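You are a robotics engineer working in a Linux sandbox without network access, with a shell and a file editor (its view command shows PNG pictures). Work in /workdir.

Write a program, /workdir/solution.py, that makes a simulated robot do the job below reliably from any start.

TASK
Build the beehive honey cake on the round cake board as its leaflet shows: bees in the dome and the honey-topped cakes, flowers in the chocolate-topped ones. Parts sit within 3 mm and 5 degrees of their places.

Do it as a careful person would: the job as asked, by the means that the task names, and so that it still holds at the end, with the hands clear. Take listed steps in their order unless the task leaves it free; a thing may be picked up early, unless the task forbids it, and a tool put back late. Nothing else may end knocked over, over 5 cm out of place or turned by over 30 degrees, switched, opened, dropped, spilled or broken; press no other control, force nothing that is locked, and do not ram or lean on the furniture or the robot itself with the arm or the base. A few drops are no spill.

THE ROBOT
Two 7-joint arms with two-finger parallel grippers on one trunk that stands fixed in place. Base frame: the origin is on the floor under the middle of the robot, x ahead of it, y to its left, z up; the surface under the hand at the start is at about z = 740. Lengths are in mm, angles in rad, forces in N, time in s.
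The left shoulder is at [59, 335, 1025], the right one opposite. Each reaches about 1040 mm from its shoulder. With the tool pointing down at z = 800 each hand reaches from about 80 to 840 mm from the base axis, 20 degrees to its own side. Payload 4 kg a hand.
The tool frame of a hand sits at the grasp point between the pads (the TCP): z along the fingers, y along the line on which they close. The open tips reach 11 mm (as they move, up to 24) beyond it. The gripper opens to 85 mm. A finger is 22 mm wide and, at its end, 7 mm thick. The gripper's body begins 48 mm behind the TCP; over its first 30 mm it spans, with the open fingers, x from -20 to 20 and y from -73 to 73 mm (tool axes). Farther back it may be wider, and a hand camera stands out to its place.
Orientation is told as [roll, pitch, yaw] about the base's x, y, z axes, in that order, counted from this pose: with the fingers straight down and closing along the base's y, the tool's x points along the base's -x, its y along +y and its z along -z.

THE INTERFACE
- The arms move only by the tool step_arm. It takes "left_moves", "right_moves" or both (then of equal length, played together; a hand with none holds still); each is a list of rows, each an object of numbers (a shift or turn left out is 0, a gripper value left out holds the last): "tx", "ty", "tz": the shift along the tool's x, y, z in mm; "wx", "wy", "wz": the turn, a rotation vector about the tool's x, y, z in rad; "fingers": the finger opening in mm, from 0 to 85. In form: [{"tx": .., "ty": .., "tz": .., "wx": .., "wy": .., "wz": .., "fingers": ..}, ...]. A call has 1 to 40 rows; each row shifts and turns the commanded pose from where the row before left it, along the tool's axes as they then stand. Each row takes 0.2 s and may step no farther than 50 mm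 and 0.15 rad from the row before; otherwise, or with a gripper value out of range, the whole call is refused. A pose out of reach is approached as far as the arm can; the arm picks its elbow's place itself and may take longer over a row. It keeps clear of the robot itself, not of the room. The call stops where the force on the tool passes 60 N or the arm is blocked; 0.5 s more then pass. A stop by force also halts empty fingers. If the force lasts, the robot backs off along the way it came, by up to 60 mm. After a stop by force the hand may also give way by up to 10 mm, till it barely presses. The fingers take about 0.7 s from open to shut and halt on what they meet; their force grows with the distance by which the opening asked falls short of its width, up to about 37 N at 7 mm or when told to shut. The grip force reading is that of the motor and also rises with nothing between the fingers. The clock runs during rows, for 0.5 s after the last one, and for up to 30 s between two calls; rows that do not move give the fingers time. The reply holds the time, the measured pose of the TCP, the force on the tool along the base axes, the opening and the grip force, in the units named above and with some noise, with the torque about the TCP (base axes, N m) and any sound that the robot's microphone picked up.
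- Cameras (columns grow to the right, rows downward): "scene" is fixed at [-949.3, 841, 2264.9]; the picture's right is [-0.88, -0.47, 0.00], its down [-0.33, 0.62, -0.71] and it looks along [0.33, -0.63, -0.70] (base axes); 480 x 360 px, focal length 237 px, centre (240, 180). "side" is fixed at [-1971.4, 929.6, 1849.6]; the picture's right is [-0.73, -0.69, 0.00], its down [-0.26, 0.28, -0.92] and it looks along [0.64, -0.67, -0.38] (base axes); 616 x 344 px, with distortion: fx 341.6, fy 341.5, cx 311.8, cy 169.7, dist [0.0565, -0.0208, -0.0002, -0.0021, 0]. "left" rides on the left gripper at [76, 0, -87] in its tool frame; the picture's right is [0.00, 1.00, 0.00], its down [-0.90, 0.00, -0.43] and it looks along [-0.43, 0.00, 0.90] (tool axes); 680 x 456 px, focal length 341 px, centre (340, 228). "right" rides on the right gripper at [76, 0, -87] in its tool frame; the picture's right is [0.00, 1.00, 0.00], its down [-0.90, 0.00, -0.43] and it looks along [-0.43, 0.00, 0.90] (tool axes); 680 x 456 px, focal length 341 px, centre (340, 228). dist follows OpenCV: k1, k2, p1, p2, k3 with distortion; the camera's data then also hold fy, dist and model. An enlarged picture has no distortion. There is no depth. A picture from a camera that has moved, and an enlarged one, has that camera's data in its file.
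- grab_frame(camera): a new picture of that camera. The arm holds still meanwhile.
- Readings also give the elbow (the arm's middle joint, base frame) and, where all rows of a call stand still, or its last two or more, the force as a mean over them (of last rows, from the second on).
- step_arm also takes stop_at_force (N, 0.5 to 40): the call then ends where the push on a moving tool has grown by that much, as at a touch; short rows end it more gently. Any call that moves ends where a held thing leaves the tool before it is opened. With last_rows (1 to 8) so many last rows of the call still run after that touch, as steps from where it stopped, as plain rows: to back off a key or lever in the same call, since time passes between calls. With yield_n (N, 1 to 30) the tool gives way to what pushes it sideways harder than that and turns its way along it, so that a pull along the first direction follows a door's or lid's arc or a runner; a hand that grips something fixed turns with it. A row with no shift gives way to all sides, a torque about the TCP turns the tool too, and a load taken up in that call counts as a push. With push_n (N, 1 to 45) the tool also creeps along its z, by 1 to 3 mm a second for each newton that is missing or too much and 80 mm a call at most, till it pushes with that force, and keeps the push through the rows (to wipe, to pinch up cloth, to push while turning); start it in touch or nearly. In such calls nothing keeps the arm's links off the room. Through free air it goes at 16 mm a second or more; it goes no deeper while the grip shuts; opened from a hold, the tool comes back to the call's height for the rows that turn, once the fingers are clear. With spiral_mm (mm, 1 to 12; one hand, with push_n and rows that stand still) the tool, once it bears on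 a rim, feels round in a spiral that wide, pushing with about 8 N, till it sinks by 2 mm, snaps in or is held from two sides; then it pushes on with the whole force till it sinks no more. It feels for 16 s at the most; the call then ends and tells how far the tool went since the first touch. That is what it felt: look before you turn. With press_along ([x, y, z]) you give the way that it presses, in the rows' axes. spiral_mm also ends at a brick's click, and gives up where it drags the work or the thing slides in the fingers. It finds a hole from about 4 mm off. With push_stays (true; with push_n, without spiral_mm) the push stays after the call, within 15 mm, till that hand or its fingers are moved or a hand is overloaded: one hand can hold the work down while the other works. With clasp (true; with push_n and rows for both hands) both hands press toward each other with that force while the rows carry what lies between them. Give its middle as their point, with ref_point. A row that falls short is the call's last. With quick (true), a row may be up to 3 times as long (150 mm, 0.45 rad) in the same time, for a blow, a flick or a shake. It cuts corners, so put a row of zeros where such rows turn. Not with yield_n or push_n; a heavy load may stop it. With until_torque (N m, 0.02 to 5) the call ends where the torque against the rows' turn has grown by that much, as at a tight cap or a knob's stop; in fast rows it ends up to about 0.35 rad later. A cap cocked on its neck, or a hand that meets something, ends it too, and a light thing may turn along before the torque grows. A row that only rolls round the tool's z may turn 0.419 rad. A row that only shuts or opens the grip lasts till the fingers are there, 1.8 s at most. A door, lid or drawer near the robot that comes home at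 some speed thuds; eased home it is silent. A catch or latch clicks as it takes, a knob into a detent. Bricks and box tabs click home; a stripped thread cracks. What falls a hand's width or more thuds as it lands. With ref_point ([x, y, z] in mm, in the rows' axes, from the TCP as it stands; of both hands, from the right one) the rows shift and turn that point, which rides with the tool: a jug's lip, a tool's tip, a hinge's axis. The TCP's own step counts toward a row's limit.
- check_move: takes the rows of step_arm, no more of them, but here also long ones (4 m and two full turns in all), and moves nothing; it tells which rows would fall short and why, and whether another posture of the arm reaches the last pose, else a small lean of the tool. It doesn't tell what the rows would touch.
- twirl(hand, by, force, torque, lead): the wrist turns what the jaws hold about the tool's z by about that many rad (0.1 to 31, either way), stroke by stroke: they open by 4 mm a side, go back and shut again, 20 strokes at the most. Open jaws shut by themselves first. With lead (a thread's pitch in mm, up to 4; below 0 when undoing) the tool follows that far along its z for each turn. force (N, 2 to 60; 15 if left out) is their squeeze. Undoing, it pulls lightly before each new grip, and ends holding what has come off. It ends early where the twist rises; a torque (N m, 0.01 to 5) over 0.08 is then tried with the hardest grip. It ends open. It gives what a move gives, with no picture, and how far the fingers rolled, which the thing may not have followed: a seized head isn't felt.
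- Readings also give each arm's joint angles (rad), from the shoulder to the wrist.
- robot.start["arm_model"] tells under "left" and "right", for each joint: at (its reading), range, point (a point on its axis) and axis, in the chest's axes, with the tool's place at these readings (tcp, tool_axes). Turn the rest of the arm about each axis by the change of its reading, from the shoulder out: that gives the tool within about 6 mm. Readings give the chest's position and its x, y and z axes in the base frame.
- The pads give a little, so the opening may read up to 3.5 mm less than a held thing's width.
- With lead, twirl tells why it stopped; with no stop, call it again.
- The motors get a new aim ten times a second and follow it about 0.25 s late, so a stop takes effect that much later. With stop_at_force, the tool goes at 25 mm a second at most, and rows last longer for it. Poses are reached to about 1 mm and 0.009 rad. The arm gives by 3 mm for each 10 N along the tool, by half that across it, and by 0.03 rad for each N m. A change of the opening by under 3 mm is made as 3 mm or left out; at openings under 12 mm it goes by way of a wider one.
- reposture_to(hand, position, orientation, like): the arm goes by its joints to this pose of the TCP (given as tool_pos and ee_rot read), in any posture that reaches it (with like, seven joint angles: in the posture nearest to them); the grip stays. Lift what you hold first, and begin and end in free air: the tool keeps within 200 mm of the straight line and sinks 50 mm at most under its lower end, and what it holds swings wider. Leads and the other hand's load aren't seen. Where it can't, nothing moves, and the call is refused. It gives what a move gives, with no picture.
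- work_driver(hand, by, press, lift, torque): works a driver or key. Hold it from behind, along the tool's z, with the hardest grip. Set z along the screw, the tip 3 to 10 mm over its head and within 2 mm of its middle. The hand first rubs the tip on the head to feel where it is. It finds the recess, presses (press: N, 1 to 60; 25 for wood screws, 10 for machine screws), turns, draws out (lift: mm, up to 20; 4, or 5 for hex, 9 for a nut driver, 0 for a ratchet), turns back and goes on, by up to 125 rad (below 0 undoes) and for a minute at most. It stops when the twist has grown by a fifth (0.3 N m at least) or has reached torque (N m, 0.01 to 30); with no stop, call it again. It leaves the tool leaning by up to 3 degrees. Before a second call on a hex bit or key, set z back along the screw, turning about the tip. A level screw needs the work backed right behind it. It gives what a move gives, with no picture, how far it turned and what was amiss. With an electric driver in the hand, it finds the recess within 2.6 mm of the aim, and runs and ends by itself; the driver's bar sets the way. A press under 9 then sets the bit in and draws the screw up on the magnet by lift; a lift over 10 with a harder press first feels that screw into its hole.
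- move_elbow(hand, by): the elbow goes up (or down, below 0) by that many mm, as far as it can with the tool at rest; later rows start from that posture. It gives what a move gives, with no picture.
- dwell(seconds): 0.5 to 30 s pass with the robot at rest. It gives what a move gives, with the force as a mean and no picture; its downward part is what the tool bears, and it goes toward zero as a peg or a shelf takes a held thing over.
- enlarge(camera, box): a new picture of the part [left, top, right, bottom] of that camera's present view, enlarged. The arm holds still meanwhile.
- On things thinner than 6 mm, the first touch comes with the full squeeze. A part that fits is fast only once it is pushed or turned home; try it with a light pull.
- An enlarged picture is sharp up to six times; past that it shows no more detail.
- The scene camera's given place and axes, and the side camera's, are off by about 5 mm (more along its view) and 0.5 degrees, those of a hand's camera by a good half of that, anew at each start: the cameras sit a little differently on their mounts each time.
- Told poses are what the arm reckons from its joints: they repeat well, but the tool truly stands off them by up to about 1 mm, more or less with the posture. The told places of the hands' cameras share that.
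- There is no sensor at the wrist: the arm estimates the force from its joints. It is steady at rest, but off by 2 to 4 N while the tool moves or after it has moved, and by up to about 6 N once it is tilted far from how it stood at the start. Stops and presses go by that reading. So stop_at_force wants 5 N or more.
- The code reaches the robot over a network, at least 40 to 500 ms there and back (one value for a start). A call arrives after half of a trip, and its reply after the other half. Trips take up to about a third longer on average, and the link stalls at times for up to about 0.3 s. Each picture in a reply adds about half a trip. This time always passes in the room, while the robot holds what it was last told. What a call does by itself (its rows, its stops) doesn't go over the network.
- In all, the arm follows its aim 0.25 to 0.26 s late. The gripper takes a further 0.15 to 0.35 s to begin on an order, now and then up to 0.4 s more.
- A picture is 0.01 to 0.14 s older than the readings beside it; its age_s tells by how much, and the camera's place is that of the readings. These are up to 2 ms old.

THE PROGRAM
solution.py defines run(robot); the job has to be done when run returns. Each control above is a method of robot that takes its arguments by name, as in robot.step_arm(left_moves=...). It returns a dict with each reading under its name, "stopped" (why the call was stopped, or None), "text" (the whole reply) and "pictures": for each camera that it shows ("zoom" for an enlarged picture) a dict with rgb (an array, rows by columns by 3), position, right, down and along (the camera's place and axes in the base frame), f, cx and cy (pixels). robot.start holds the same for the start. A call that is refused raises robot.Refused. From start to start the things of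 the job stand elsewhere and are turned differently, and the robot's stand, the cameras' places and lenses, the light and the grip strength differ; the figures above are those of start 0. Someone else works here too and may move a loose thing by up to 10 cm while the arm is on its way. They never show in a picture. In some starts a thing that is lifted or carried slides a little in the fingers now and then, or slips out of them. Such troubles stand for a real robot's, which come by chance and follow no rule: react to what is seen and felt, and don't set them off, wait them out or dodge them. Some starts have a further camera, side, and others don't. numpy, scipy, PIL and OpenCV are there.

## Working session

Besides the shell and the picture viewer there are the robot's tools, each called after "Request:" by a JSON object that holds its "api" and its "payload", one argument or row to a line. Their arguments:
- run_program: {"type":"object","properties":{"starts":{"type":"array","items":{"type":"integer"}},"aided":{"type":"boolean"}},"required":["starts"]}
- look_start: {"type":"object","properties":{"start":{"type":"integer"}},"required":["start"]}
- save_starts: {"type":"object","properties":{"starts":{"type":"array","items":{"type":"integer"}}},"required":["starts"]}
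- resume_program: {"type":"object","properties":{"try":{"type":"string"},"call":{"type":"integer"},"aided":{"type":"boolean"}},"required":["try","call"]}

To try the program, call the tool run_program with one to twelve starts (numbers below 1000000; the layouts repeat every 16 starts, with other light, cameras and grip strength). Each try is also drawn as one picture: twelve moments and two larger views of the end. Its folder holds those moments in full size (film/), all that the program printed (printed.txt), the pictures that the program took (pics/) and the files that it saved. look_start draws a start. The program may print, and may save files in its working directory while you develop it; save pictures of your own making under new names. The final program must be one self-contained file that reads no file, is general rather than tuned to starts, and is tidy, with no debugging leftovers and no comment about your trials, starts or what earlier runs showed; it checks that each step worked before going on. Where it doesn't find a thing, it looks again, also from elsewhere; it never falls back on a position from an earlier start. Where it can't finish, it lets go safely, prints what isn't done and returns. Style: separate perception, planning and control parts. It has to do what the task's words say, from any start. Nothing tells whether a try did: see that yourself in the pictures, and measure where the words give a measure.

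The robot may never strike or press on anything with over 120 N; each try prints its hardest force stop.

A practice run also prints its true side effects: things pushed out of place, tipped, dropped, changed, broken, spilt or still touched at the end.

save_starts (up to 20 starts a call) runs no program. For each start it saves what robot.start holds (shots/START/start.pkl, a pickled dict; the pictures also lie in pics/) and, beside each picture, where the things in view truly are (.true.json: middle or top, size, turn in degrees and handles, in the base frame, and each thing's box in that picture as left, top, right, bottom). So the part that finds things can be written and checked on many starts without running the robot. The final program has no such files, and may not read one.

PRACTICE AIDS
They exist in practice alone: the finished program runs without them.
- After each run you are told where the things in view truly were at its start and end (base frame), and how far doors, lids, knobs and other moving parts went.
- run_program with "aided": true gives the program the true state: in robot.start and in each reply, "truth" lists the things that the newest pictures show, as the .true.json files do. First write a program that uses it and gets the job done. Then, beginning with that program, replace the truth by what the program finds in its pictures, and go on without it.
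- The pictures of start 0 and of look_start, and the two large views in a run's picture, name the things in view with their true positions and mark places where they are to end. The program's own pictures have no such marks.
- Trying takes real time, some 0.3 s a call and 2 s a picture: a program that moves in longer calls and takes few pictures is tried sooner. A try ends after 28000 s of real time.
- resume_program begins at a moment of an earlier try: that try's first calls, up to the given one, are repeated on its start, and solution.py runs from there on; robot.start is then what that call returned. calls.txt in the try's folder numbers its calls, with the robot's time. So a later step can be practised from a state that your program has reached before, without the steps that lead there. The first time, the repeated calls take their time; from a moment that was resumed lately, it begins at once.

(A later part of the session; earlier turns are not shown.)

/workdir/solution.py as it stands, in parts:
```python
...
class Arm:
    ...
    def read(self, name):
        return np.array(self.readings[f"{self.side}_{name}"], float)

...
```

Request:
{"api": "run_program", "payload": {
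  "starts": [608,609,610,611,612,613]
}}

```text
start 608: the program ran to its end; ended at 1126 s after 634 calls; force stops 0; side effects: none; picture: runs/067_start608/film.png
truly, at the start (base frame, mm): round cake board middle [653.0, 95.0, 753.0], turned -89.0 degrees; doorway cake layer middle [458.0, 364.0, 748.0], turned 85.0 degrees; widest plain cake layer middle [754.0, 300.0, 748.0], turned -91.0 degrees; wide cake layer middle [845.0, 448.0, 748.0], turned 9.0 degrees; medium cake layer middle [611.0, 476.0, 748.0], turned 119.0 degrees; narrow cake layer middle [788.0, -430.0, 748.0], turned 140.0 degrees; solid cake layer middle [865.0, -184.0, 748.0], turned -74.0 degrees; glazed cake dome middle [718.0, -277.0, 751.0], turned -153.0 degrees; honey-topped comb cake middle [614.0, -96.0, 756.0], turned 132.0 degrees; chocolate-topped comb cake middle [762.0, -102.0, 756.0], turned 165.0 degrees; honey-topped comb cake middle [949.0, -159.0, 756.0], turned 13.0 degrees; chocolate-topped comb cake middle [405.0, -113.0, 756.0], turned 88.0 degrees; honey-topped comb cake middle [335.0, -245.0, 756.0], turned -17.0 degrees; chocolate-topped comb cake middle [623.0, -249.0, 756.0], turned -124.0 degrees; sugar bee middle [682.0, -129.0, 747.0], turned -154.0 degrees; sugar flower middle [617.0, -425.0, 756.0], turned -166.0 degrees
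truly, at the end (base frame, mm): round cake board middle [653.0, 95.0, 753.0], turned -89.0 degrees; doorway cake layer middle [653.0, 96.0, 768.0], turned -89.0 degrees; widest plain cake layer middle [653.0, 96.0, 784.0], turned -120.0 degrees; wide cake layer middle [653.0, 95.0, 800.0], turned -79.0 degrees; medium cake layer middle [652.0, 95.0, 816.0], turned 76.0 degrees; narrow cake layer middle [653.0, 95.0, 832.0], turned -58.0 degrees; solid cake layer middle [653.0, 95.0, 848.0], turned -42.0 degrees; glazed cake dome middle [653.0, 96.0, 867.0], turned -92.0 degrees; honey-topped comb cake middle [655.0, 4.0, 776.0], turned 91.0 degrees; chocolate-topped comb cake middle [575.0, 47.0, 776.0], turned -89.0 degrees; honey-topped comb cake middle [572.0, 139.0, 776.0], turned -29.0 degrees; chocolate-topped comb cake middle [651.0, 186.0, 776.0], turned 151.0 degrees; honey-topped comb cake middle [730.0, 143.0, 776.0], turned 32.0 degrees; chocolate-topped comb cake middle [732.0, 51.0, 776.0], turned 152.0 degrees; sugar bee middle [655.0, 4.0, 791.0], turned -86.0 degrees; sugar flower middle [732.0, 51.0, 790.0], turned -16.0 degrees
narrow layer: the narrow layer isn't where it was

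start 609: the program ran to its end; ended at 1237 s after 661 calls; force stops 0; side effects: none; picture: runs/067_start609/film.png
truly, at the start (base frame, mm): round cake board middle [653.0, 196.0, 753.0], turned -88.0 degrees; doorway cake layer middle [541.0, 573.0, 748.0], turned -178.0 degrees; widest plain cake layer middle [745.0, 405.0, 748.0], turned -90.0 degrees; wide cake layer middle [731.0, 535.0, 748.0], turned 97.0 degrees; medium cake layer middle [502.0, 415.0, 748.0], turned -90.0 degrees; narrow cake layer middle [779.0, 12.0, 748.0], turned -88.0 degrees; solid cake layer middle [819.0, -272.0, 748.0], turned 65.0 degrees; glazed cake dome middle [715.0, -114.0, 751.0], turned 64.0 degrees; honey-topped comb cake middle [378.0, -80.0, 756.0], turned -115.0 degrees; chocolate-topped comb cake middle [672.0, 4.0, 756.0], turned 50.0 degrees; honey-topped comb cake middle [794.0, -85.0, 756.0], turned 40.0 degrees; chocolate-topped comb cake middle [923.0, -107.0, 756.0], turned -43.0 degrees; honey-topped comb cake middle [590.0, -329.0, 756.0], turned 101.0 degrees; chocolate-topped comb cake middle [799.0, -173.0, 756.0], turned 119.0 degrees; sugar bee middle [444.0, 216.0, 747.0], turned 105.0 degrees; sugar flower middle [636.0, -139.0, 756.0], turned 156.0 degrees
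truly, at the end (base frame, mm): round cake board middle [653.0, 196.0, 753.0], turned -88.0 degrees; doorway cake layer middle [653.0, 196.0, 768.0], turned -87.0 degrees; widest plain cake layer middle [652.0, 196.0, 784.0], turned -134.0 degrees; wide cake layer middle [653.0, 196.0, 800.0], turned 69.0 degrees; medium cake layer middle [653.0, 196.0, 816.0], turned -117.0 degrees; narrow cake layer middle [653.0, 196.0, 832.0], turned -160.0 degrees; solid cake layer middle [653.0, 196.0, 848.0], turned 142.0 degrees; glazed cake dome middle [653.0, 197.0, 867.0], turned 141.0 degrees; honey-topped comb cake middle [572.0, 239.0, 776.0], turned -87.0 degrees; chocolate-topped comb cake middle [733.0, 154.0, 776.0], turned 92.0 degrees; honey-topped comb cake middle [729.0, 245.0, 776.0], turned -147.0 degrees; chocolate-topped comb cake middle [576.0, 149.0, 776.0], turned -88.0 degrees; honey-topped comb cake middle [656.0, 105.0, 776.0], turned 92.0 degrees; chocolate-topped comb cake middle [650.0, 288.0, 776.0], turned 92.0 degrees; sugar bee middle [572.0, 239.0, 791.0], turned -88.0 degrees; sugar flower middle [650.0, 288.0, 790.0], turned 128.0 degrees
widest plain layer: the widest plain layer isn't where it was
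chocolate-topped cake: stopped in row 7 (right hand): the held thing left the tool

start 610: the program ran to its end; ended at 993 s after 622 calls; force stops 0; side effects: none; picture: runs/067_start610/film.png
truly, at the start (base frame, mm): round cake board middle [619.0, 47.0, 753.0], turned -89.0 degrees; doorway cake layer middle [463.0, 438.0, 748.0], turned -132.0 degrees; widest plain cake layer middle [640.0, 268.0, 748.0], turned -177.0 degrees; wide cake layer middle [804.0, 395.0, 748.0], turned 60.0 degrees; medium cake layer middle [507.0, 274.0, 748.0], turned -174.0 degrees; narrow cake layer middle [743.0, -218.0, 748.0], turned 2.0 degrees; solid cake layer middle [663.0, -350.0, 748.0], turned -6.0 degrees; glazed cake dome middle [575.0, -467.0, 751.0], turned -152.0 degrees; honey-topped comb cake middle [796.0, -318.0, 756.0], turned 45.0 degrees; chocolate-topped comb cake middle [398.0, 44.0, 756.0], turned 35.0 degrees; honey-topped comb cake middle [655.0, -220.0, 756.0], turned -63.0 degrees; chocolate-topped comb cake middle [402.0, -414.0, 756.0], turned 67.0 degrees; honey-topped comb cake middle [704.0, -123.0, 756.0], turned -88.0 degrees; chocolate-topped comb cake middle [594.0, -139.0, 756.0], turned -170.0 degrees; sugar bee middle [430.0, -254.0, 747.0], turned 63.0 degrees; sugar bee middle [759.0, -406.0, 747.0], turned -98.0 degrees
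truly, at the end (base frame, mm): round cake board middle [619.0, 47.0, 753.0], turned -89.0 degrees; doorway cake layer middle [619.0, 47.0, 768.0], turned -89.0 degrees; widest plain cake layer middle [619.0, 47.0, 784.0], turned 154.0 degrees; wide cake layer middle [619.0, 47.0, 800.0], turned 91.0 degrees; medium cake layer middle [619.0, 47.0, 816.0], turned 172.0 degrees; narrow cake layer middle [620.0, 47.0, 832.0], turned 2.0 degrees; solid cake layer middle [618.0, 47.0, 848.0], turned 25.0 degrees; glazed cake dome middle [620.0, 47.0, 867.0], turned 179.0 degrees; honey-topped comb cake middle [696.0, 94.0, 776.0], turned 91.0 degrees; chocolate-topped comb cake middle [542.0, 0.0, 776.0], turned -29.0 degrees; honey-topped comb cake middle [621.0, -44.0, 776.0], turned -149.0 degrees; chocolate-topped comb cake middle [618.0, 138.0, 776.0], turned 31.0 degrees; honey-topped comb cake middle [539.0, 90.0, 776.0], turned 31.0 degrees; chocolate-topped comb cake middle [698.0, 3.0, 776.0], turned 91.0 degrees; sugar bee middle [539.0, 91.0, 791.0], turned -88.0 degrees; sugar flower middle [619.0, 138.0, 790.0], turned -162.0 degrees
honey-topped cake: the honey-topped cake isn't where it was

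start 611: the program ran to its end; ended at 1079 s after 622 calls; force stops 0; side effects: none; picture: runs/067_start611/film.png
truly, at the start (base frame, mm): round cake board middle [655.0, 0.0, 753.0], turned -90.0 degrees; doorway cake layer middle [427.0, 327.0, 748.0], turned -157.0 degrees; widest plain cake layer middle [740.0, 212.0, 748.0], turned -88.0 degrees; wide cake layer middle [621.0, 393.0, 748.0], turned -91.0 degrees; medium cake layer middle [592.0, 249.0, 748.0], turned -103.0 degrees; narrow cake layer middle [770.0, -184.0, 748.0], turned -84.0 degrees; solid cake layer middle [725.0, -401.0, 748.0], turned 123.0 degrees; glazed cake dome middle [782.0, -301.0, 751.0], turned -10.0 degrees; honey-topped comb cake middle [362.0, -307.0, 756.0], turned 141.0 degrees; chocolate-topped comb cake middle [680.0, -176.0, 756.0], turned -63.0 degrees; honey-topped comb cake middle [885.0, -324.0, 756.0], turned 142.0 degrees; chocolate-topped comb cake middle [372.0, -412.0, 756.0], turned -9.0 degrees; honey-topped comb cake middle [714.0, -311.0, 756.0], turned -94.0 degrees; chocolate-topped comb cake middle [398.0, -218.0, 756.0], turned -30.0 degrees; sugar bee middle [478.0, 46.0, 747.0], turned -78.0 degrees; sugar flower middle [465.0, -16.0, 756.0], turned -18.0 degrees
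truly, at the end (base frame, mm): round cake board middle [655.0, 0.0, 753.0], turned -90.0 degrees; doorway cake layer middle [655.0, 0.0, 768.0], turned -89.0 degrees; widest plain cake layer middle [655.0, 0.0, 784.0], turned -103.0 degrees; wide cake layer middle [655.0, 1.0, 800.0], turned -122.0 degrees; medium cake layer middle [654.0, 1.0, 816.0], turned -119.0 degrees; narrow cake layer middle [656.0, 0.0, 832.0], turned -56.0 degrees; solid cake layer middle [655.0, 0.0, 848.0], turned 123.0 degrees; glazed cake dome middle [655.0, 0.0, 867.0], turned 19.0 degrees; honey-topped comb cake middle [577.0, 46.0, 776.0], turned -90.0 degrees; chocolate-topped comb cake middle [734.0, -45.0, 776.0], turned -150.0 degrees; honey-topped comb cake middle [655.0, -91.0, 776.0], turned -90.0 degrees; chocolate-topped comb cake middle [576.0, -46.0, 776.0], turned 149.0 degrees; honey-topped comb cake middle [734.0, 46.0, 776.0], turned -150.0 degrees; chocolate-topped comb cake middle [655.0, 91.0, 776.0], turned 90.0 degrees; sugar bee middle [656.0, 0.0, 877.0], turned -90.0 degrees; star die middle [355.0, -628.0, 763.0], turned -90.0 degrees
narrow layer: the narrow layer isn't where it was
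honey-topped cake: stopped in row 7 (right hand): the held thing left the tool
chocolate-topped cake: stopped in row 1 (right hand): the held thing left the tool
chocolate-topped cake: stopped in row 7 (left hand): the held thing left the tool

start 612: the program ran to its end; ended at 951 s after 613 calls; force stops 0; side effects: none; picture: runs/067_start612/film.png
truly, at the start (base frame, mm): round cake board middle [605.0, 100.0, 753.0], turned -90.0 degrees; doorway cake layer middle [532.0, 479.0, 748.0], turned 60.0 degrees; widest plain cake layer middle [688.0, 300.0, 748.0], turned -93.0 degrees; wide cake layer middle [711.0, 455.0, 748.0], turned -84.0 degrees; medium cake layer middle [549.0, 309.0, 748.0], turned -109.0 degrees; narrow cake layer middle [768.0, -155.0, 748.0], turned -90.0 degrees; solid cake layer middle [871.0, -233.0, 748.0], turned -63.0 degrees; glazed cake dome middle [597.0, -383.0, 751.0], turned 80.0 degrees; honey-topped comb cake middle [663.0, -231.0, 756.0], turned -170.0 degrees; chocolate-topped comb cake middle [584.0, -88.0, 756.0], turned 159.0 degrees; honey-topped comb cake middle [758.0, -387.0, 756.0], turned -54.0 degrees; chocolate-topped comb cake middle [555.0, -202.0, 756.0], turned 112.0 degrees; honey-topped comb cake middle [671.0, -344.0, 756.0], turned -140.0 degrees; chocolate-topped comb cake middle [577.0, -278.0, 756.0], turned -178.0 degrees; sugar bee middle [384.0, -216.0, 747.0], turned 81.0 degrees; sugar flower middle [386.0, 8.0, 756.0], turned -102.0 degrees
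truly, at the end (base frame, mm): round cake board middle [605.0, 100.0, 753.0], turned -90.0 degrees; doorway cake layer middle [604.0, 100.0, 768.0], turned -92.0 degrees; widest plain cake layer middle [605.0, 101.0, 784.0], turned -122.0 degrees; wide cake layer middle [605.0, 100.0, 800.0], turned -129.0 degrees; medium cake layer middle [604.0, 101.0, 816.0], turned -139.0 degrees; narrow cake layer middle [605.0, 100.0, 832.0], turned -121.0 degrees; solid cake layer middle [606.0, 101.0, 848.0], turned 12.0 degrees; glazed cake dome middle [606.0, 100.0, 867.0], turned 51.0 degrees; honey-topped comb cake middle [684.0, 146.0, 776.0], turned 90.0 degrees; chocolate-topped comb cake middle [684.0, 55.0, 776.0], turned -150.0 degrees; honey-topped comb cake middle [526.0, 146.0, 776.0], turned -30.0 degrees; chocolate-topped comb cake middle [605.0, 192.0, 776.0], turned 90.0 degrees; honey-topped comb cake middle [604.0, 10.0, 776.0], turned 150.0 degrees; chocolate-topped comb cake middle [526.0, 55.0, 776.0], turned 150.0 degrees; sugar bee middle [605.0, 101.0, 877.0], turned -89.0 degrees; sugar flower middle [684.0, 54.0, 790.0], turned -161.0 degrees
sugar flower: the sugar flower isn't where it was

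start 613: the program ran to its end; ended at 1048 s after 593 calls; force stops 0; side effects: none; picture: runs/067_start613/film.png
truly, at the start (base frame, mm): round cake board middle [641.0, 156.0, 753.0], turned -89.0 degrees; doorway cake layer middle [590.0, 532.0, 748.0], turned 87.0 degrees; widest plain cake layer middle [716.0, 365.0, 748.0], turned -78.0 degrees; wide cake layer middle [754.0, 507.0, 748.0], turned -93.0 degrees; medium cake layer middle [559.0, 382.0, 748.0], turned -66.0 degrees; narrow cake layer middle [964.0, -122.0, 748.0], turned -156.0 degrees; solid cake layer middle [847.0, -294.0, 748.0], turned 8.0 degrees; glazed cake dome middle [684.0, -202.0, 751.0], turned -120.0 degrees; honey-topped comb cake middle [464.0, 118.0, 756.0], turned 98.0 degrees; chocolate-topped comb cake middle [678.0, -60.0, 756.0], turned 140.0 degrees; honey-topped comb cake middle [767.0, -69.0, 756.0], turned 166.0 degrees; chocolate-topped comb cake middle [611.0, -177.0, 756.0], turned -84.0 degrees; honey-topped comb cake middle [437.0, -145.0, 756.0], turned -145.0 degrees; chocolate-topped comb cake middle [429.0, -348.0, 756.0], turned 43.0 degrees; sugar bee middle [681.0, -266.0, 747.0], turned -53.0 degrees; sugar flower middle [598.0, -260.0, 756.0], turned -4.0 degrees
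truly, at the end (base frame, mm): round cake board middle [641.0, 156.0, 753.0], turned -89.0 degrees; doorway cake layer middle [640.0, 156.0, 768.0], turned -90.0 degrees; widest plain cake layer middle [641.0, 156.0, 784.0], turned -92.0 degrees; wide cake layer middle [641.0, 157.0, 800.0], turned -106.0 degrees; medium cake layer middle [641.0, 157.0, 816.0], turned -81.0 degrees; narrow cake layer middle [641.0, 155.0, 832.0], turned 144.0 degrees; solid cake layer middle [641.0, 156.0, 848.0], turned 54.0 degrees; glazed cake dome middle [641.0, 157.0, 867.0], turned -164.0 degrees; honey-topped comb cake middle [719.0, 203.0, 776.0], turned 91.0 degrees; chocolate-topped comb cake middle [721.0, 112.0, 776.0], turned 91.0 degrees; honey-topped comb cake middle [561.0, 200.0, 776.0], turned 91.0 degrees; chocolate-topped comb cake middle [563.0, 109.0, 776.0], turned -29.0 degrees; honey-topped comb cake middle [642.0, 66.0, 776.0], turned -149.0 degrees; chocolate-topped comb cake middle [639.0, 248.0, 776.0], turned 31.0 degrees; sugar bee middle [641.0, 157.0, 877.0], turned -88.0 degrees; star die middle [355.0, -478.0, 763.0], turned -90.0 degrees
```

```bash
cd /workdir && ls runs | tail -5 && ls bak && awk 'length>100' src/*.py | head; grep INSPECT runs/067*/log.txt | cut -c1-220 | head -40
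```

```text
067_start609
067_start610
067_start611
067_start612
067_start613
solution_043.py
solution_k.py
solution_l.py
src_a
src_b
src_c
src_d
src_e
src_f
src_g
src_h
src_i
src_j
src_k
src_l
src_m0
src_m1
runs/067_start608/log.txt:1118 c632 INSPECT 0.6/0.3 0.5/0.0 0.4/0.0 0.3/0.0 0.1/0.0 0.5/0.0 1.1/0.0 0.7/0.9 0.2/0.3 1.3/0.3 1.9/0.2 0.5/0.2 0.9/0.2 0.3/1.2 0.0/2.1 0.4/3.3 0.5/0.9 0.4/0.4 0.4/0.3 0.5/0.1
runs/067_start609/log.txt:1231 c660 INSPECT 0.6/0.7 0.6/0.0 0.6/0.0 0.4/0.0 0.4/0.0 0.5/0.0 0.3/0.0 0.4/0.6 1.1/0.5 0.5/0.2 0.5/0.1 0.9/0.5 0.1/0.0 0.2/0.8 0.1/1.7 0.2/1.2 0.0/1.2 0.5/0.7 0.3/0.4 0.4/0.9
runs/067_start610/log.txt: 986 c620 INSPECT 0.0/0.1 0.1/0.0 0.7/0.0 0.7/0.0 0.6/0.0 0.9/0.0 0.8/0.0 0.6/0.4 0.2/0.3 0.5/0.1 0.4/0.3 0.4/0.6 0.9/0.1 0.2/1.5 0.1/0.9 0.1/0.8 0.2/0.7 0.2/0.6 0.8/0.7 0.2/0.2
runs/067_start611/log.txt:1073 c621 INSPECT 0.4/0.1 0.3/0.0 0.3/0.0 0.5/0.0 0.7/0.0 0.6/0.0 0.7/0.0 0.7/0.1 0.2/0.3 0.7/0.2 0.4/0.3 0.5/0.1 0.5/0.6 0.4/0.6 0.3/0.9 0.3/0.4 0.1/2.0 0.3/0.2 0.4/0.2 0.5/0.1
runs/067_start612/log.txt: 946 c612 INSPECT 0.4/2.2 0.4/0.0 0.1/0.0 1.1/0.0 0.3/0.0 1.4/0.0 0.7/0.0 0.5/0.3 1.1/0.2 0.8/0.1 0.7/0.3 0.5/0.2 0.1/0.3 0.1/1.3 0.2/1.2 0.2/1.3 0.4/1.2 0.4/0.9 0.2/0.3 0.7/0.3
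runs/067_start613/log.txt:1041 c592 INSPECT 1.2/1.1 1.1/0.0 0.8/0.0 0.3/0.0 0.9/0.0 0.2/0.0 0.6/0.0 0.4/0.2 0.9/0.0 0.5/0.0 0.4/0.1 1.2/0.3 0.4/0.0 0.3/1.4 0.2/2.4 0.3/1.4 0.0/1.3 0.3/0.2 0.2/0.3 0.8/0.3
```

```bash
cd /workdir && export OMP_NUM_THREADS=1 && python3 -m dev.sum 067; cat dev/g.sh; cat build.py
```

```text
067_start608 inspections 1 worst [1.9 3.3]  surveys 1 studies 2 plans 28 none 0
067_start609 inspections 1 worst [1.1 1.7]  surveys 1 studies 2 plans 29 none 0
067_start610 inspections 1 worst [0.9 1.5]  surveys 1 studies 2 plans 27 none 0
067_start611 inspections 1 worst [0.7 2. ]  surveys 1 studies 1 plans 29 none 0
067_start612 inspections 1 worst [1.4 2.2]  surveys 1 studies 2 plans 26 none 0
067_start613 inspections 1 worst [1.2 2.4]  surveys 1 studies 0 plans 26 none 0
for d in runs/$1_*; do echo "== $d"; awk '/PLAN/{p=$4" "$5} /MISHAP/{printf "[%s] ", substr($0,index($0,"MISHAP")+7,60)} /gap asked/{a=$5} /steady/{printf "%s %s/%s/%s; ", substr(p,1,4),a,$4,$5}' $d/log.txt; echo; done
import glob,sys
src=''.join(open(f).read() for f in sorted(glob.glob('/workdir/src/*.py')))
open('/workdir/dev/lib.py','w').write(src.rstrip()+'\n')
if len(sys.argv)>1:
    extra=''.join('\n\n'+open(f).read() for f in sys.argv[1:] if f!='final')
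    open('/workdir/solution.py','w').write(src.rstrip()+'\n'+extra)
```

View /workdir/view/a.png

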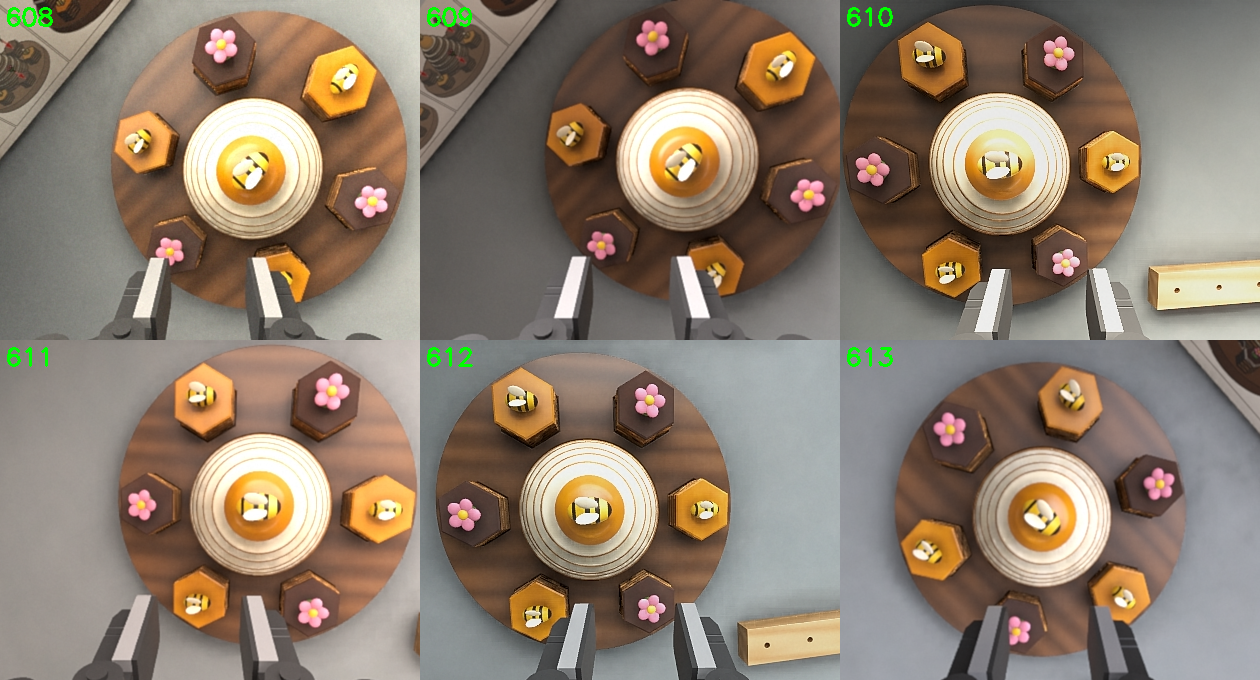

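```bash
cd /workdir && cp -r src bak/src_n && python3 build.py final && cp solution.py bak/solution_n.py && wc -l solution.py && python3 -c "import ast;ast.parse(open('solution.py').read())" && grep -n "open(\|print(" solution.py | head -40; sh dev/g.sh 067 | cut -c1-900
```

```text
2408 solution.py
400:    def footprint(self):
2286:                print(f"{part.kind.name}: {mishap}")
2400:            print("Not in place:", ", ".join(f"{count} x {name}" for name, count in undone.items()))
== runs/067_start608
[the narrow layer isn't where it was] narr 71.6/70.4/1.5; soli 54.8/54.5/1.8; dome 37.4/37.3/1.8; hone 41.6/41.2/1.4; hone 41.6/41.2/1.5; hone 41.6/41.2/1.6; hone 41.6/41.2/1.8; choc 41.6/41.2/1.7; choc 41.6/41.2/1.1; choc 41.6/41.2/1.5; 
== runs/067_start609
[the widest plain layer isn't where it was] narr 71.6/70.8/1.6; soli 54.8/55.2/1.7; dome 37.4/36.8/2.0; hone 41.6/42.1/1.3; hone 41.6/42.1/1.2; hone 41.6/41.2/1.7; hone 41.6/40.7/1.6; choc 41.6/41.2/1.4; [stopped in row 2 (left hand): the held thing left the tool] choc 41.6/42.3/1.5; choc 41.6/40.5/2.4; [stopped in row 7 (right hand): the held thing left the tool] 
== runs/067_start610
narr 71.6/70.3/1.7; [stopped in row 2 (right hand): the held thing left the tool] soli 54.8/55.6/1.1; dome 37.4/38.1/1.9; hone 41.6/42.3/1.5; [stopped in row 2 (right hand): the held thing left the tool] hone 41.6/42.0/0.7; hone 41.6/41.3/2.2; [the honey-topped cake isn't where it was] hone 41.6/40.9/2.2; choc 41.6/42.0/2.0; choc 41.6/41.3/1.4; [stopped in row 2 (left hand): the held thing left the tool] choc 41.6/42.0/1.2; 
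== runs/067_start611
narr 71.6/72.5/0.4; narr 71.6/71.6/0.8; [the narrow layer isn't where it was] narr 71.6/71.3/1.4; soli 54.8/55.5/1.5; dome 37.4/37.5/0.9; hone 41.6/42.5/1.4; hone 41.6/41.2/1.2; [stopped in row 7 (right hand): the held thing left the tool] hone 41.6/41.9/1.5; choc 41.6/40.9/1.9; [stopped in row 1 (right hand): the held thing left the tool] choc 41.6/41.2/1.2; choc 41.6/41.2/1.8; [stopped in row 7 (left hand): the held thing left the tool] 
== runs/067_start612
narr 71.6/72.4/1.1; [stopped in row 2 (right hand): the held thing left the tool] [stopped in row 1 (right hand): the held thing left the tool] soli 54.8/55.6/1.1; dome 37.4/37.6/1.0; [stopped in row 2 (left hand): the held thing left the tool] hone 41.6/42.4/1.4; hone 41.6/42.0/0.9; [stopped in row 1 (right hand): the held thing left the tool] hone 41.6/42.4/1.1; [stopped in row 1 (left hand): the held thing left the tool] choc 41.6/42.0/1.2; choc 41.6/42.4/1.5; choc 41.6/41.6/1.0; [the sugar flower isn't where it was] 
== runs/067_start613
narr 71.6/70.3/1.2; narr 71.6/71.2/1.2; soli 54.8/54.4/1.9; dome 37.4/37.9/1.4; hone 41.6/41.2/1.9; hone 41.6/40.8/2.3; hone 41.6/42.0/1.2; choc 41.6/42.0/1.5; choc 41.6/41.2/2.2; choc 41.6/41.2/1.9; 
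```

Request:
{"api": "run_program", "payload": {
  "starts": [614,615,616,617,618,619]
}}

```text
start 614: the program ran to its end; ended at 3017 s after 1641 calls; force stops 0; side effects: hc pick2 broken; hc pick6 broken; picture: runs/068_start614/film.png
truly, at the start (base frame, mm): round cake board middle [637.0, 147.0, 753.0], turned -89.0 degrees; doorway cake layer middle [586.0, 485.0, 748.0], turned -102.0 degrees; widest plain cake layer middle [748.0, 353.0, 748.0], turned -91.0 degrees; wide cake layer middle [768.0, 511.0, 748.0], turned -1.0 degrees; medium cake layer middle [563.0, 338.0, 748.0], turned -86.0 degrees; narrow cake layer middle [790.0, -55.0, 748.0], turned -90.0 degrees; solid cake layer middle [800.0, -324.0, 748.0], turned -145.0 degrees; glazed cake dome middle [788.0, -216.0, 751.0], turned -141.0 degrees; honey-topped comb cake middle [691.0, -247.0, 756.0], turned -99.0 degrees; chocolate-topped comb cake middle [648.0, -54.0, 756.0], turned -97.0 degrees; honey-topped comb cake middle [712.0, -167.0, 756.0], turned -109.0 degrees; chocolate-topped comb cake middle [628.0, -166.0, 756.0], turned -64.0 degrees; honey-topped comb cake middle [510.0, -363.0, 756.0], turned 153.0 degrees; chocolate-topped comb cake middle [369.0, -96.0, 756.0], turned -76.0 degrees; sugar bee middle [488.0, -214.0, 747.0], turned 152.0 degrees; sugar flower middle [457.0, 50.0, 756.0], turned 126.0 degrees
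truly, at the end (base frame, mm): round cake board middle [637.0, 147.0, 753.0], turned -89.0 degrees; doorway cake layer middle [636.0, 147.0, 768.0], turned -88.0 degrees; widest plain cake layer middle [637.0, 147.0, 784.0], turned -104.0 degrees; wide cake layer middle [637.0, 148.0, 800.0], turned -15.0 degrees; medium cake layer middle [637.0, 147.0, 816.0], turned -129.0 degrees; narrow cake layer middle [637.0, 147.0, 832.0], turned -29.0 degrees; solid cake layer middle [636.0, 147.0, 848.0], turned -160.0 degrees; glazed cake dome middle [637.0, 147.0, 867.0], turned -65.0 degrees; honey-topped comb cake middle [714.0, 194.0, 776.0], turned -29.0 degrees; chocolate-topped comb cake middle [716.0, 104.0, 776.0], turned -89.0 degrees; honey-topped comb cake middle [556.0, 191.0, 776.0], turned -148.0 degrees; chocolate-topped comb cake middle [635.0, 238.0, 776.0], turned -89.0 degrees; honey-topped comb cake middle [638.0, 56.0, 776.0], turned -89.0 degrees; chocolate-topped comb cake middle [559.0, 101.0, 776.0], turned -29.0 degrees; sugar flower middle [683.0, 211.0, 772.0], turned 91.0 degrees; sugar bee middle [714.0, 194.0, 791.0], turned -88.0 degrees
medium layer: the medium layer isn't where it was
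honey-topped cake: stopped in row 11 (left hand): the held thing left the tool
sugar flower: the sugar flower isn't where it was
sugar flower: the sugar flower isn't where it was
sugar flower: the sugar flower isn't where it was
sugar flower: the sugar flower isn't where it was
sugar flower: the sugar flower isn't where it was
sugar flower: the sugar flower isn't where it was
sugar flower: the sugar flower isn't where it was
sugar flower: the sugar flower isn't where it was
sugar flower: the sugar flower isn't where it was
sugar flower: its stick has missed the hole
sugar flower: the sugar flower isn't where it was
sugar flower: its stick has missed the hole
sugar flower: stopped in row 27 (left hand): the held thing left the tool
sugar flower: the sugar flower isn't where it was
sugar flower: the sugar flower isn't where it was
sugar flower: the sugar flower isn't where it was
sugar flower: the sugar flower isn't where it was
sugar flower: the sugar flower isn't where it was
sugar flower: the sugar flower isn't where it was
sugar flower: stopped in row 6 (left hand): the force on the tool changed by as much as was asked
sugar flower: the sugar flower isn't where it was
sugar flower: the sugar flower isn't where it was
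Not in place: 2 x sugar flower

start 615: the program ran to its end; ended at 972 s after 612 calls; force stops 0; side effects: none; picture: runs/068_start615/film.png
truly, at the start (base frame, mm): round cake board middle [610.0, 100.0, 753.0], turned -89.0 degrees; doorway cake layer middle [546.0, 452.0, 748.0], turned -171.0 degrees; widest plain cake layer middle [683.0, 302.0, 748.0], turned -85.0 degrees; wide cake layer middle [829.0, 453.0, 748.0], turned 111.0 degrees; medium cake layer middle [401.0, 355.0, 748.0], turned -82.0 degrees; narrow cake layer middle [693.0, -130.0, 748.0], turned -143.0 degrees; solid cake layer middle [678.0, -309.0, 748.0], turned -170.0 degrees; glazed cake dome middle [602.0, -371.0, 751.0], turned 20.0 degrees; honey-topped comb cake middle [605.0, -454.0, 756.0], turned 84.0 degrees; chocolate-topped comb cake middle [387.0, -253.0, 756.0], turned -87.0 degrees; honey-topped comb cake middle [369.0, -331.0, 756.0], turned -104.0 degrees; chocolate-topped comb cake middle [385.0, 104.0, 756.0], turned -115.0 degrees; honey-topped comb cake middle [877.0, -181.0, 756.0], turned 132.0 degrees; chocolate-topped comb cake middle [736.0, -232.0, 756.0], turned -72.0 degrees; sugar bee middle [440.0, 261.0, 747.0], turned 133.0 degrees; sugar bee middle [425.0, -57.0, 747.0], turned -26.0 degrees
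truly, at the end (base frame, mm): round cake board middle [610.0, 100.0, 753.0], turned -89.0 degrees; doorway cake layer middle [609.0, 100.0, 768.0], turned -88.0 degrees; widest plain cake layer middle [610.0, 99.0, 784.0], turned -115.0 degrees; wide cake layer middle [610.0, 99.0, 800.0], turned 22.0 degrees; medium cake layer middle [610.0, 99.0, 816.0], turned -111.0 degrees; narrow cake layer middle [610.0, 100.0, 832.0], turned -156.0 degrees; solid cake layer middle [610.0, 99.0, 848.0], turned -94.0 degrees; glazed cake dome middle [611.0, 100.0, 867.0], turned 127.0 degrees; honey-topped comb cake middle [612.0, 9.0, 776.0], turned 31.0 degrees; chocolate-topped comb cake middle [608.0, 190.0, 776.0], turned 31.0 degrees; honey-topped comb cake middle [688.0, 146.0, 776.0], turned -149.0 degrees; chocolate-topped comb cake middle [532.0, 52.0, 776.0], turned -149.0 degrees; honey-topped comb cake middle [530.0, 144.0, 776.0], turned 90.0 degrees; chocolate-topped comb cake middle [689.0, 55.0, 776.0], turned -89.0 degrees; sugar bee middle [611.0, 100.0, 877.0], turned -89.0 degrees; star die middle [305.0, -528.0, 763.0], turned -90.0 degrees
sugar bee: the sugar bee isn't where it was

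start 616: the program ran to its end; ended at 1094 s after 627 calls; force stops 0; side effects: none; picture: runs/068_start616/film.png
truly, at the start (base frame, mm): round cake board middle [676.0, 217.0, 753.0], turned -91.0 degrees; doorway cake layer middle [487.0, 580.0, 748.0], turned -73.0 degrees; widest plain cake layer middle [746.0, 424.0, 748.0], turned 3.0 degrees; wide cake layer middle [717.0, 560.0, 748.0], turned -87.0 degrees; medium cake layer middle [447.0, 359.0, 748.0], turned -140.0 degrees; narrow cake layer middle [789.0, 8.0, 748.0], turned -90.0 degrees; solid cake layer middle [734.0, -101.0, 748.0], turned 98.0 degrees; glazed cake dome middle [871.0, -191.0, 751.0], turned 53.0 degrees; honey-topped comb cake middle [694.0, 24.0, 756.0], turned 106.0 degrees; chocolate-topped comb cake middle [365.0, -152.0, 756.0], turned 31.0 degrees; honey-topped comb cake middle [614.0, -260.0, 756.0], turned -169.0 degrees; chocolate-topped comb cake middle [619.0, -151.0, 756.0], turned -138.0 degrees; honey-topped comb cake middle [920.0, -94.0, 756.0], turned -124.0 degrees; chocolate-topped comb cake middle [760.0, -182.0, 756.0], turned 57.0 degrees; sugar bee middle [369.0, 72.0, 747.0], turned -29.0 degrees; sugar flower middle [433.0, 261.0, 756.0], turned -4.0 degrees
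truly, at the end (base frame, mm): round cake board middle [676.0, 217.0, 753.0], turned -91.0 degrees; doorway cake layer middle [676.0, 217.0, 768.0], turned -91.0 degrees; widest plain cake layer middle [676.0, 217.0, 784.0], turned -13.0 degrees; wide cake layer middle [676.0, 217.0, 800.0], turned -133.0 degrees; medium cake layer middle [676.0, 217.0, 816.0], turned -157.0 degrees; narrow cake layer middle [676.0, 217.0, 832.0], turned -151.0 degrees; solid cake layer middle [676.0, 217.0, 848.0], turned 66.0 degrees; glazed cake dome middle [676.0, 217.0, 867.0], turned 68.0 degrees; honey-topped comb cake middle [756.0, 262.0, 776.0], turned 149.0 degrees; chocolate-topped comb cake middle [677.0, 307.0, 776.0], turned -151.0 degrees; honey-topped comb cake middle [674.0, 126.0, 776.0], turned -91.0 degrees; chocolate-topped comb cake middle [596.0, 172.0, 776.0], turned -31.0 degrees; honey-topped comb cake middle [598.0, 264.0, 776.0], turned -151.0 degrees; chocolate-topped comb cake middle [754.0, 170.0, 776.0], turned 89.0 degrees; sugar bee middle [756.0, 262.0, 791.0], turned -91.0 degrees; sugar flower middle [677.0, 307.0, 790.0], turned 124.0 degrees
honey-topped cake: stopped in row 7 (right hand): the held thing left the tool
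chocolate-topped cake: the chocolate-topped cake isn't where it was

start 617: the program ran to its end; ended at 1049 s after 584 calls; force stops 0; side effects: none; picture: runs/068_start617/film.png
truly, at the start (base frame, mm): round cake board middle [655.0, 150.0, 753.0], turned -90.0 degrees; doorway cake layer middle [404.0, 487.0, 748.0], turned -83.0 degrees; widest plain cake layer middle [613.0, 392.0, 748.0], turned -89.0 degrees; wide cake layer middle [854.0, 495.0, 748.0], turned -77.0 degrees; medium cake layer middle [430.0, 343.0, 748.0], turned -113.0 degrees; narrow cake layer middle [792.0, -358.0, 748.0], turned 23.0 degrees; solid cake layer middle [806.0, -147.0, 748.0], turned -69.0 degrees; glazed cake dome middle [777.0, -241.0, 751.0], turned -171.0 degrees; honey-topped comb cake middle [621.0, -49.0, 756.0], turned -114.0 degrees; chocolate-topped comb cake middle [700.0, -88.0, 756.0], turned -103.0 degrees; honey-topped comb cake middle [696.0, -168.0, 756.0], turned 10.0 degrees; chocolate-topped comb cake middle [466.0, 31.0, 756.0], turned 29.0 degrees; honey-topped comb cake middle [463.0, -120.0, 756.0], turned -153.0 degrees; chocolate-topped comb cake middle [918.0, -141.0, 756.0], turned 12.0 degrees; sugar bee middle [638.0, -237.0, 747.0], turned -119.0 degrees; sugar bee middle [686.0, -309.0, 747.0], turned 179.0 degrees
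truly, at the end (base frame, mm): round cake board middle [655.0, 150.0, 753.0], turned -90.0 degrees; doorway cake layer middle [655.0, 150.0, 768.0], turned -89.0 degrees; widest plain cake layer middle [655.0, 150.0, 784.0], turned -104.0 degrees; wide cake layer middle [655.0, 151.0, 800.0], turned -62.0 degrees; medium cake layer middle [655.0, 150.0, 816.0], turned -128.0 degrees; narrow cake layer middle [655.0, 150.0, 832.0], turned 98.0 degrees; solid cake layer middle [655.0, 150.0, 848.0], turned -10.0 degrees; glazed cake dome middle [655.0, 150.0, 867.0], turned -82.0 degrees; honey-topped comb cake middle [733.0, 196.0, 776.0], turned -90.0 degrees; chocolate-topped comb cake middle [733.0, 105.0, 776.0], turned -90.0 degrees; honey-topped comb cake middle [655.0, 59.0, 776.0], turned 30.0 degrees; chocolate-topped comb cake middle [654.0, 241.0, 776.0], turned 150.0 degrees; honey-topped comb cake middle [576.0, 196.0, 776.0], turned -89.0 degrees; chocolate-topped comb cake middle [576.0, 105.0, 776.0], turned -30.0 degrees; sugar bee middle [733.0, 196.0, 791.0], turned -90.0 degrees; sugar flower middle [576.0, 105.0, 790.0], turned 54.0 degrees

start 618: the program ran to its end; ended at 1106 s after 653 calls; force stops 0; side effects: none; picture: runs/068_start618/film.png
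truly, at the start (base frame, mm): round cake board middle [588.0, 104.0, 753.0], turned -90.0 degrees; doorway cake layer middle [426.0, 375.0, 748.0], turned -119.0 degrees; widest plain cake layer middle [695.0, 305.0, 748.0], turned -90.0 degrees; wide cake layer middle [828.0, 437.0, 748.0], turned -73.0 degrees; medium cake layer middle [566.0, 349.0, 748.0], turned 1.0 degrees; narrow cake layer middle [698.0, -207.0, 748.0], turned -157.0 degrees; solid cake layer middle [792.0, -373.0, 748.0], turned -177.0 degrees; glazed cake dome middle [590.0, -202.0, 751.0], turned 125.0 degrees; honey-topped comb cake middle [642.0, -416.0, 756.0], turned 20.0 degrees; chocolate-topped comb cake middle [321.0, -124.0, 756.0], turned 71.0 degrees; honey-topped comb cake middle [409.0, -287.0, 756.0], turned 114.0 degrees; chocolate-topped comb cake middle [536.0, -441.0, 756.0], turned -154.0 degrees; honey-topped comb cake middle [393.0, 4.0, 756.0], turned -84.0 degrees; chocolate-topped comb cake middle [810.0, -232.0, 756.0], turned 66.0 degrees; sugar bee middle [690.0, -114.0, 747.0], turned -116.0 degrees; sugar flower middle [541.0, -129.0, 756.0], turned 93.0 degrees
truly, at the end (base frame, mm): round cake board middle [588.0, 104.0, 753.0], turned -90.0 degrees; doorway cake layer middle [587.0, 104.0, 768.0], turned -90.0 degrees; widest plain cake layer middle [587.0, 105.0, 784.0], turned -120.0 degrees; wide cake layer middle [588.0, 104.0, 800.0], turned -58.0 degrees; medium cake layer middle [588.0, 105.0, 816.0], turned -30.0 degrees; narrow cake layer middle [587.0, 105.0, 832.0], turned -81.0 degrees; solid cake layer middle [587.0, 105.0, 848.0], turned -132.0 degrees; glazed cake dome middle [588.0, 105.0, 867.0], turned -129.0 degrees; honey-topped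 comb cake middle [587.0, 14.0, 776.0], turned -30.0 degrees; chocolate-topped comb cake middle [509.0, 59.0, 776.0], turned -30.0 degrees; honey-topped comb cake middle [667.0, 151.0, 776.0], turned 90.0 degrees; chocolate-topped comb cake middle [588.0, 196.0, 776.0], turned 150.0 degrees; honey-topped comb cake middle [508.0, 150.0, 776.0], turned -30.0 degrees; chocolate-topped comb cake middle [666.0, 59.0, 776.0], turned 31.0 degrees; sugar bee middle [587.0, 14.0, 791.0], turned -90.0 degrees; sugar flower middle [509.0, 59.0, 790.0], turned 126.0 degrees
doorway layer: the doorway layer isn't where it was
honey-topped cake: stopped in row 8 (right hand): the held thing left the tool
chocolate-topped cake: stopped in row 5 (left hand): the held thing left the tool
chocolate-topped cake: the chocolate-topped cake isn't where it was

start 619: the program ran to its end; ended at 1099 s after 680 calls; force stops 0; side effects: none; picture: runs/068_start619/film.png
truly, at the start (base frame, mm): round cake board middle [663.0, 98.0, 753.0], turned -89.0 degrees; doorway cake layer middle [581.0, 522.0, 748.0], turned -27.0 degrees; widest plain cake layer middle [712.0, 314.0, 748.0], turned 72.0 degrees; wide cake layer middle [735.0, 450.0, 748.0], turned -90.0 degrees; medium cake layer middle [372.0, 260.0, 748.0], turned -7.0 degrees; narrow cake layer middle [790.0, -105.0, 748.0], turned -90.0 degrees; solid cake layer middle [774.0, -214.0, 748.0], turned -173.0 degrees; glazed cake dome middle [810.0, -338.0, 751.0], turned 141.0 degrees; honey-topped comb cake middle [354.0, -172.0, 756.0], turned -97.0 degrees; chocolate-topped comb cake middle [709.0, -108.0, 756.0], turned -84.0 degrees; honey-topped comb cake middle [339.0, 4.0, 756.0],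 turned 166.0 degrees; chocolate-topped comb cake middle [456.0, -72.0, 756.0], turned 47.0 degrees; honey-topped comb cake middle [600.0, -424.0, 756.0], turned 177.0 degrees; chocolate-topped comb cake middle [673.0, -270.0, 756.0], turned -158.0 degrees; sugar bee middle [474.0, 53.0, 747.0], turned 144.0 degrees; sugar flower middle [604.0, -210.0, 756.0], turned -159.0 degrees
truly, at the end (base frame, mm): round cake board middle [663.0, 98.0, 753.0], turned -89.0 degrees; doorway cake layer middle [663.0, 98.0, 768.0], turned -89.0 degrees; widest plain cake layer middle [663.0, 98.0, 784.0], turned 57.0 degrees; wide cake layer middle [663.0, 98.0, 800.0], turned -119.0 degrees; medium cake layer middle [664.0, 98.0, 816.0], turned -81.0 degrees; narrow cake layer middle [664.0, 98.0, 832.0], turned -16.0 degrees; solid cake layer middle [664.0, 98.0, 848.0], turned -157.0 degrees; glazed cake dome middle [663.0, 97.0, 867.0], turned 142.0 degrees; honey-topped comb cake middle [583.0, 142.0, 776.0], turned -29.0 degrees; chocolate-topped comb cake middle [585.0, 51.0, 776.0], turned 30.0 degrees; honey-topped comb cake middle [664.0, 7.0, 776.0], turned 151.0 degrees; chocolate-topped comb cake middle [663.0, 189.0, 776.0], turned 150.0 degrees; honey-topped comb cake middle [741.0, 144.0, 776.0], turned -149.0 degrees; chocolate-topped comb cake middle [742.0, 54.0, 776.0], turned 151.0 degrees; sugar bee middle [663.0, 97.0, 877.0], turned -89.0 degrees; star die middle [355.0, -528.0, 763.0], turned -90.0 degrees
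dome: stopped in row 6 (right hand): the held thing left the tool
sugar flower: the sugar flower isn't where it was
```

```bash
cd /workdir && ls runs/068_start614 && ls runs/068_start614/pics | wc -l && cat dev/pm.py dev/seq.py dev/p2c.py dev/raw.py | head -120; head -5 runs/068_start614/calls.txt | cut -c1-300
```

```text
calls.txt
film
film.png
pics
printed.txt
solution.py
1338
import sys,cv2,glob,numpy as np
cols=int(sys.argv[1]);ims=[];w=1360//cols
for a in sys.argv[2:]:
    if 'start' in a: run=a;continue
    lo,hi=map(int,(a.split('-')*2)[:2]) if '-' in a else (int(a),)*2
    for i in range(lo,hi+1):
        for p in glob.glob(f'runs/{run}/pics/{i:03d}_*.png'):
            im=cv2.resize(cv2.imread(p),(w,w*2//3),interpolation=cv2.INTER_AREA);cv2.putText(im,f'{run[-3:]}:{i}',(3,16),0,.5,(0,255,0),2);ims.append(im)
ims+=[0*ims[0]]*(-len(ims)%cols)
cv2.imwrite('view/a.png',np.vstack([np.hstack(ims[i:i+cols]) for i in range(0,len(ims),cols)]))
# python3 dev/seq.py RUN c0 c1 : calls in short; pictures with their camera's place
import sys,glob,os,json
run=sys.argv[1];P=sorted((int(os.path.basename(p).split('_')[0]),p) for p in glob.glob(f'runs/{run}/pics/*.json'));P=iter([p for p in P if p[0]])
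t0=0;o=[]
for l in open(f'runs/{run}/calls.txt'):
    n,t,_,w=l.split()[:4];n=int(n);t=float(t);p=next(P) if w in('enlarge','grab_frame') else None
    if int(sys.argv[2])<=n<=int(sys.argv[3]):
        o.append('[c%d p%d %d,%d]'%(n,p[0],*json.load(open(p[1]))['position'][:2]) if p else '%.1f'%(t-t0)+('R' if w[0]=='r' else ''))
    t0=t
print(' '.join(o))
# python3 dev/p2c.py RUN pic... : the call numbers of pictures
import sys,glob,os
run=sys.argv[1];P=sorted(int(os.path.basename(p).split('_')[0]) for p in glob.glob(f'runs/{run}/pics/*.png'));P=[p for p in P if p]
C=[l.split() for l in open(f'runs/{run}/calls.txt')];K=[c for c in C if c[3] in('enlarge','grab_frame')]
print(len(P),len(K),[(int(a),K[P.index(int(a))][:2]) for a in sys.argv[2:]])
# views made from the pictures that a try of the clean build took
from dev.lib import *
import json,glob,os
MOUNT=frame((76,0,-87),Rotation.from_matrix(np.c_[(0,1,0),(-.9,0,-.43),(-.43,0,.9)]).as_matrix())
def picture(p):
    d=json.load(open(p[:-3]+'json'));d['rgb']=cv2.imread(p)[...,::-1];return d
def pics(run): return sorted(glob.glob(f'runs/{run}/pics/*.png'),key=lambda p:int(os.path.basename(p).split('_')[0]))
def view(run,i,side,gap):
    P=pics(run);d=picture(P[i] if i<0 else glob.glob(f'runs/{run}/pics/{i:03d}_*.png')[0]);w=picture([p for p in P if side in p][0])
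    tool=lambda d:frame(d['position'],Rotation.from_matrix(np.c_[d['right'],d['down'],d['along']]).as_matrix())@inv(MOUNT)
    return View(d,Camera(w,tool(w)),tool(d),gap)
1 0.1 s grab_frame
2 0.3 s grab_frame
3 0.4 s enlarge
4 0.6 s enlarge
5 8.3 s reposture_to
```

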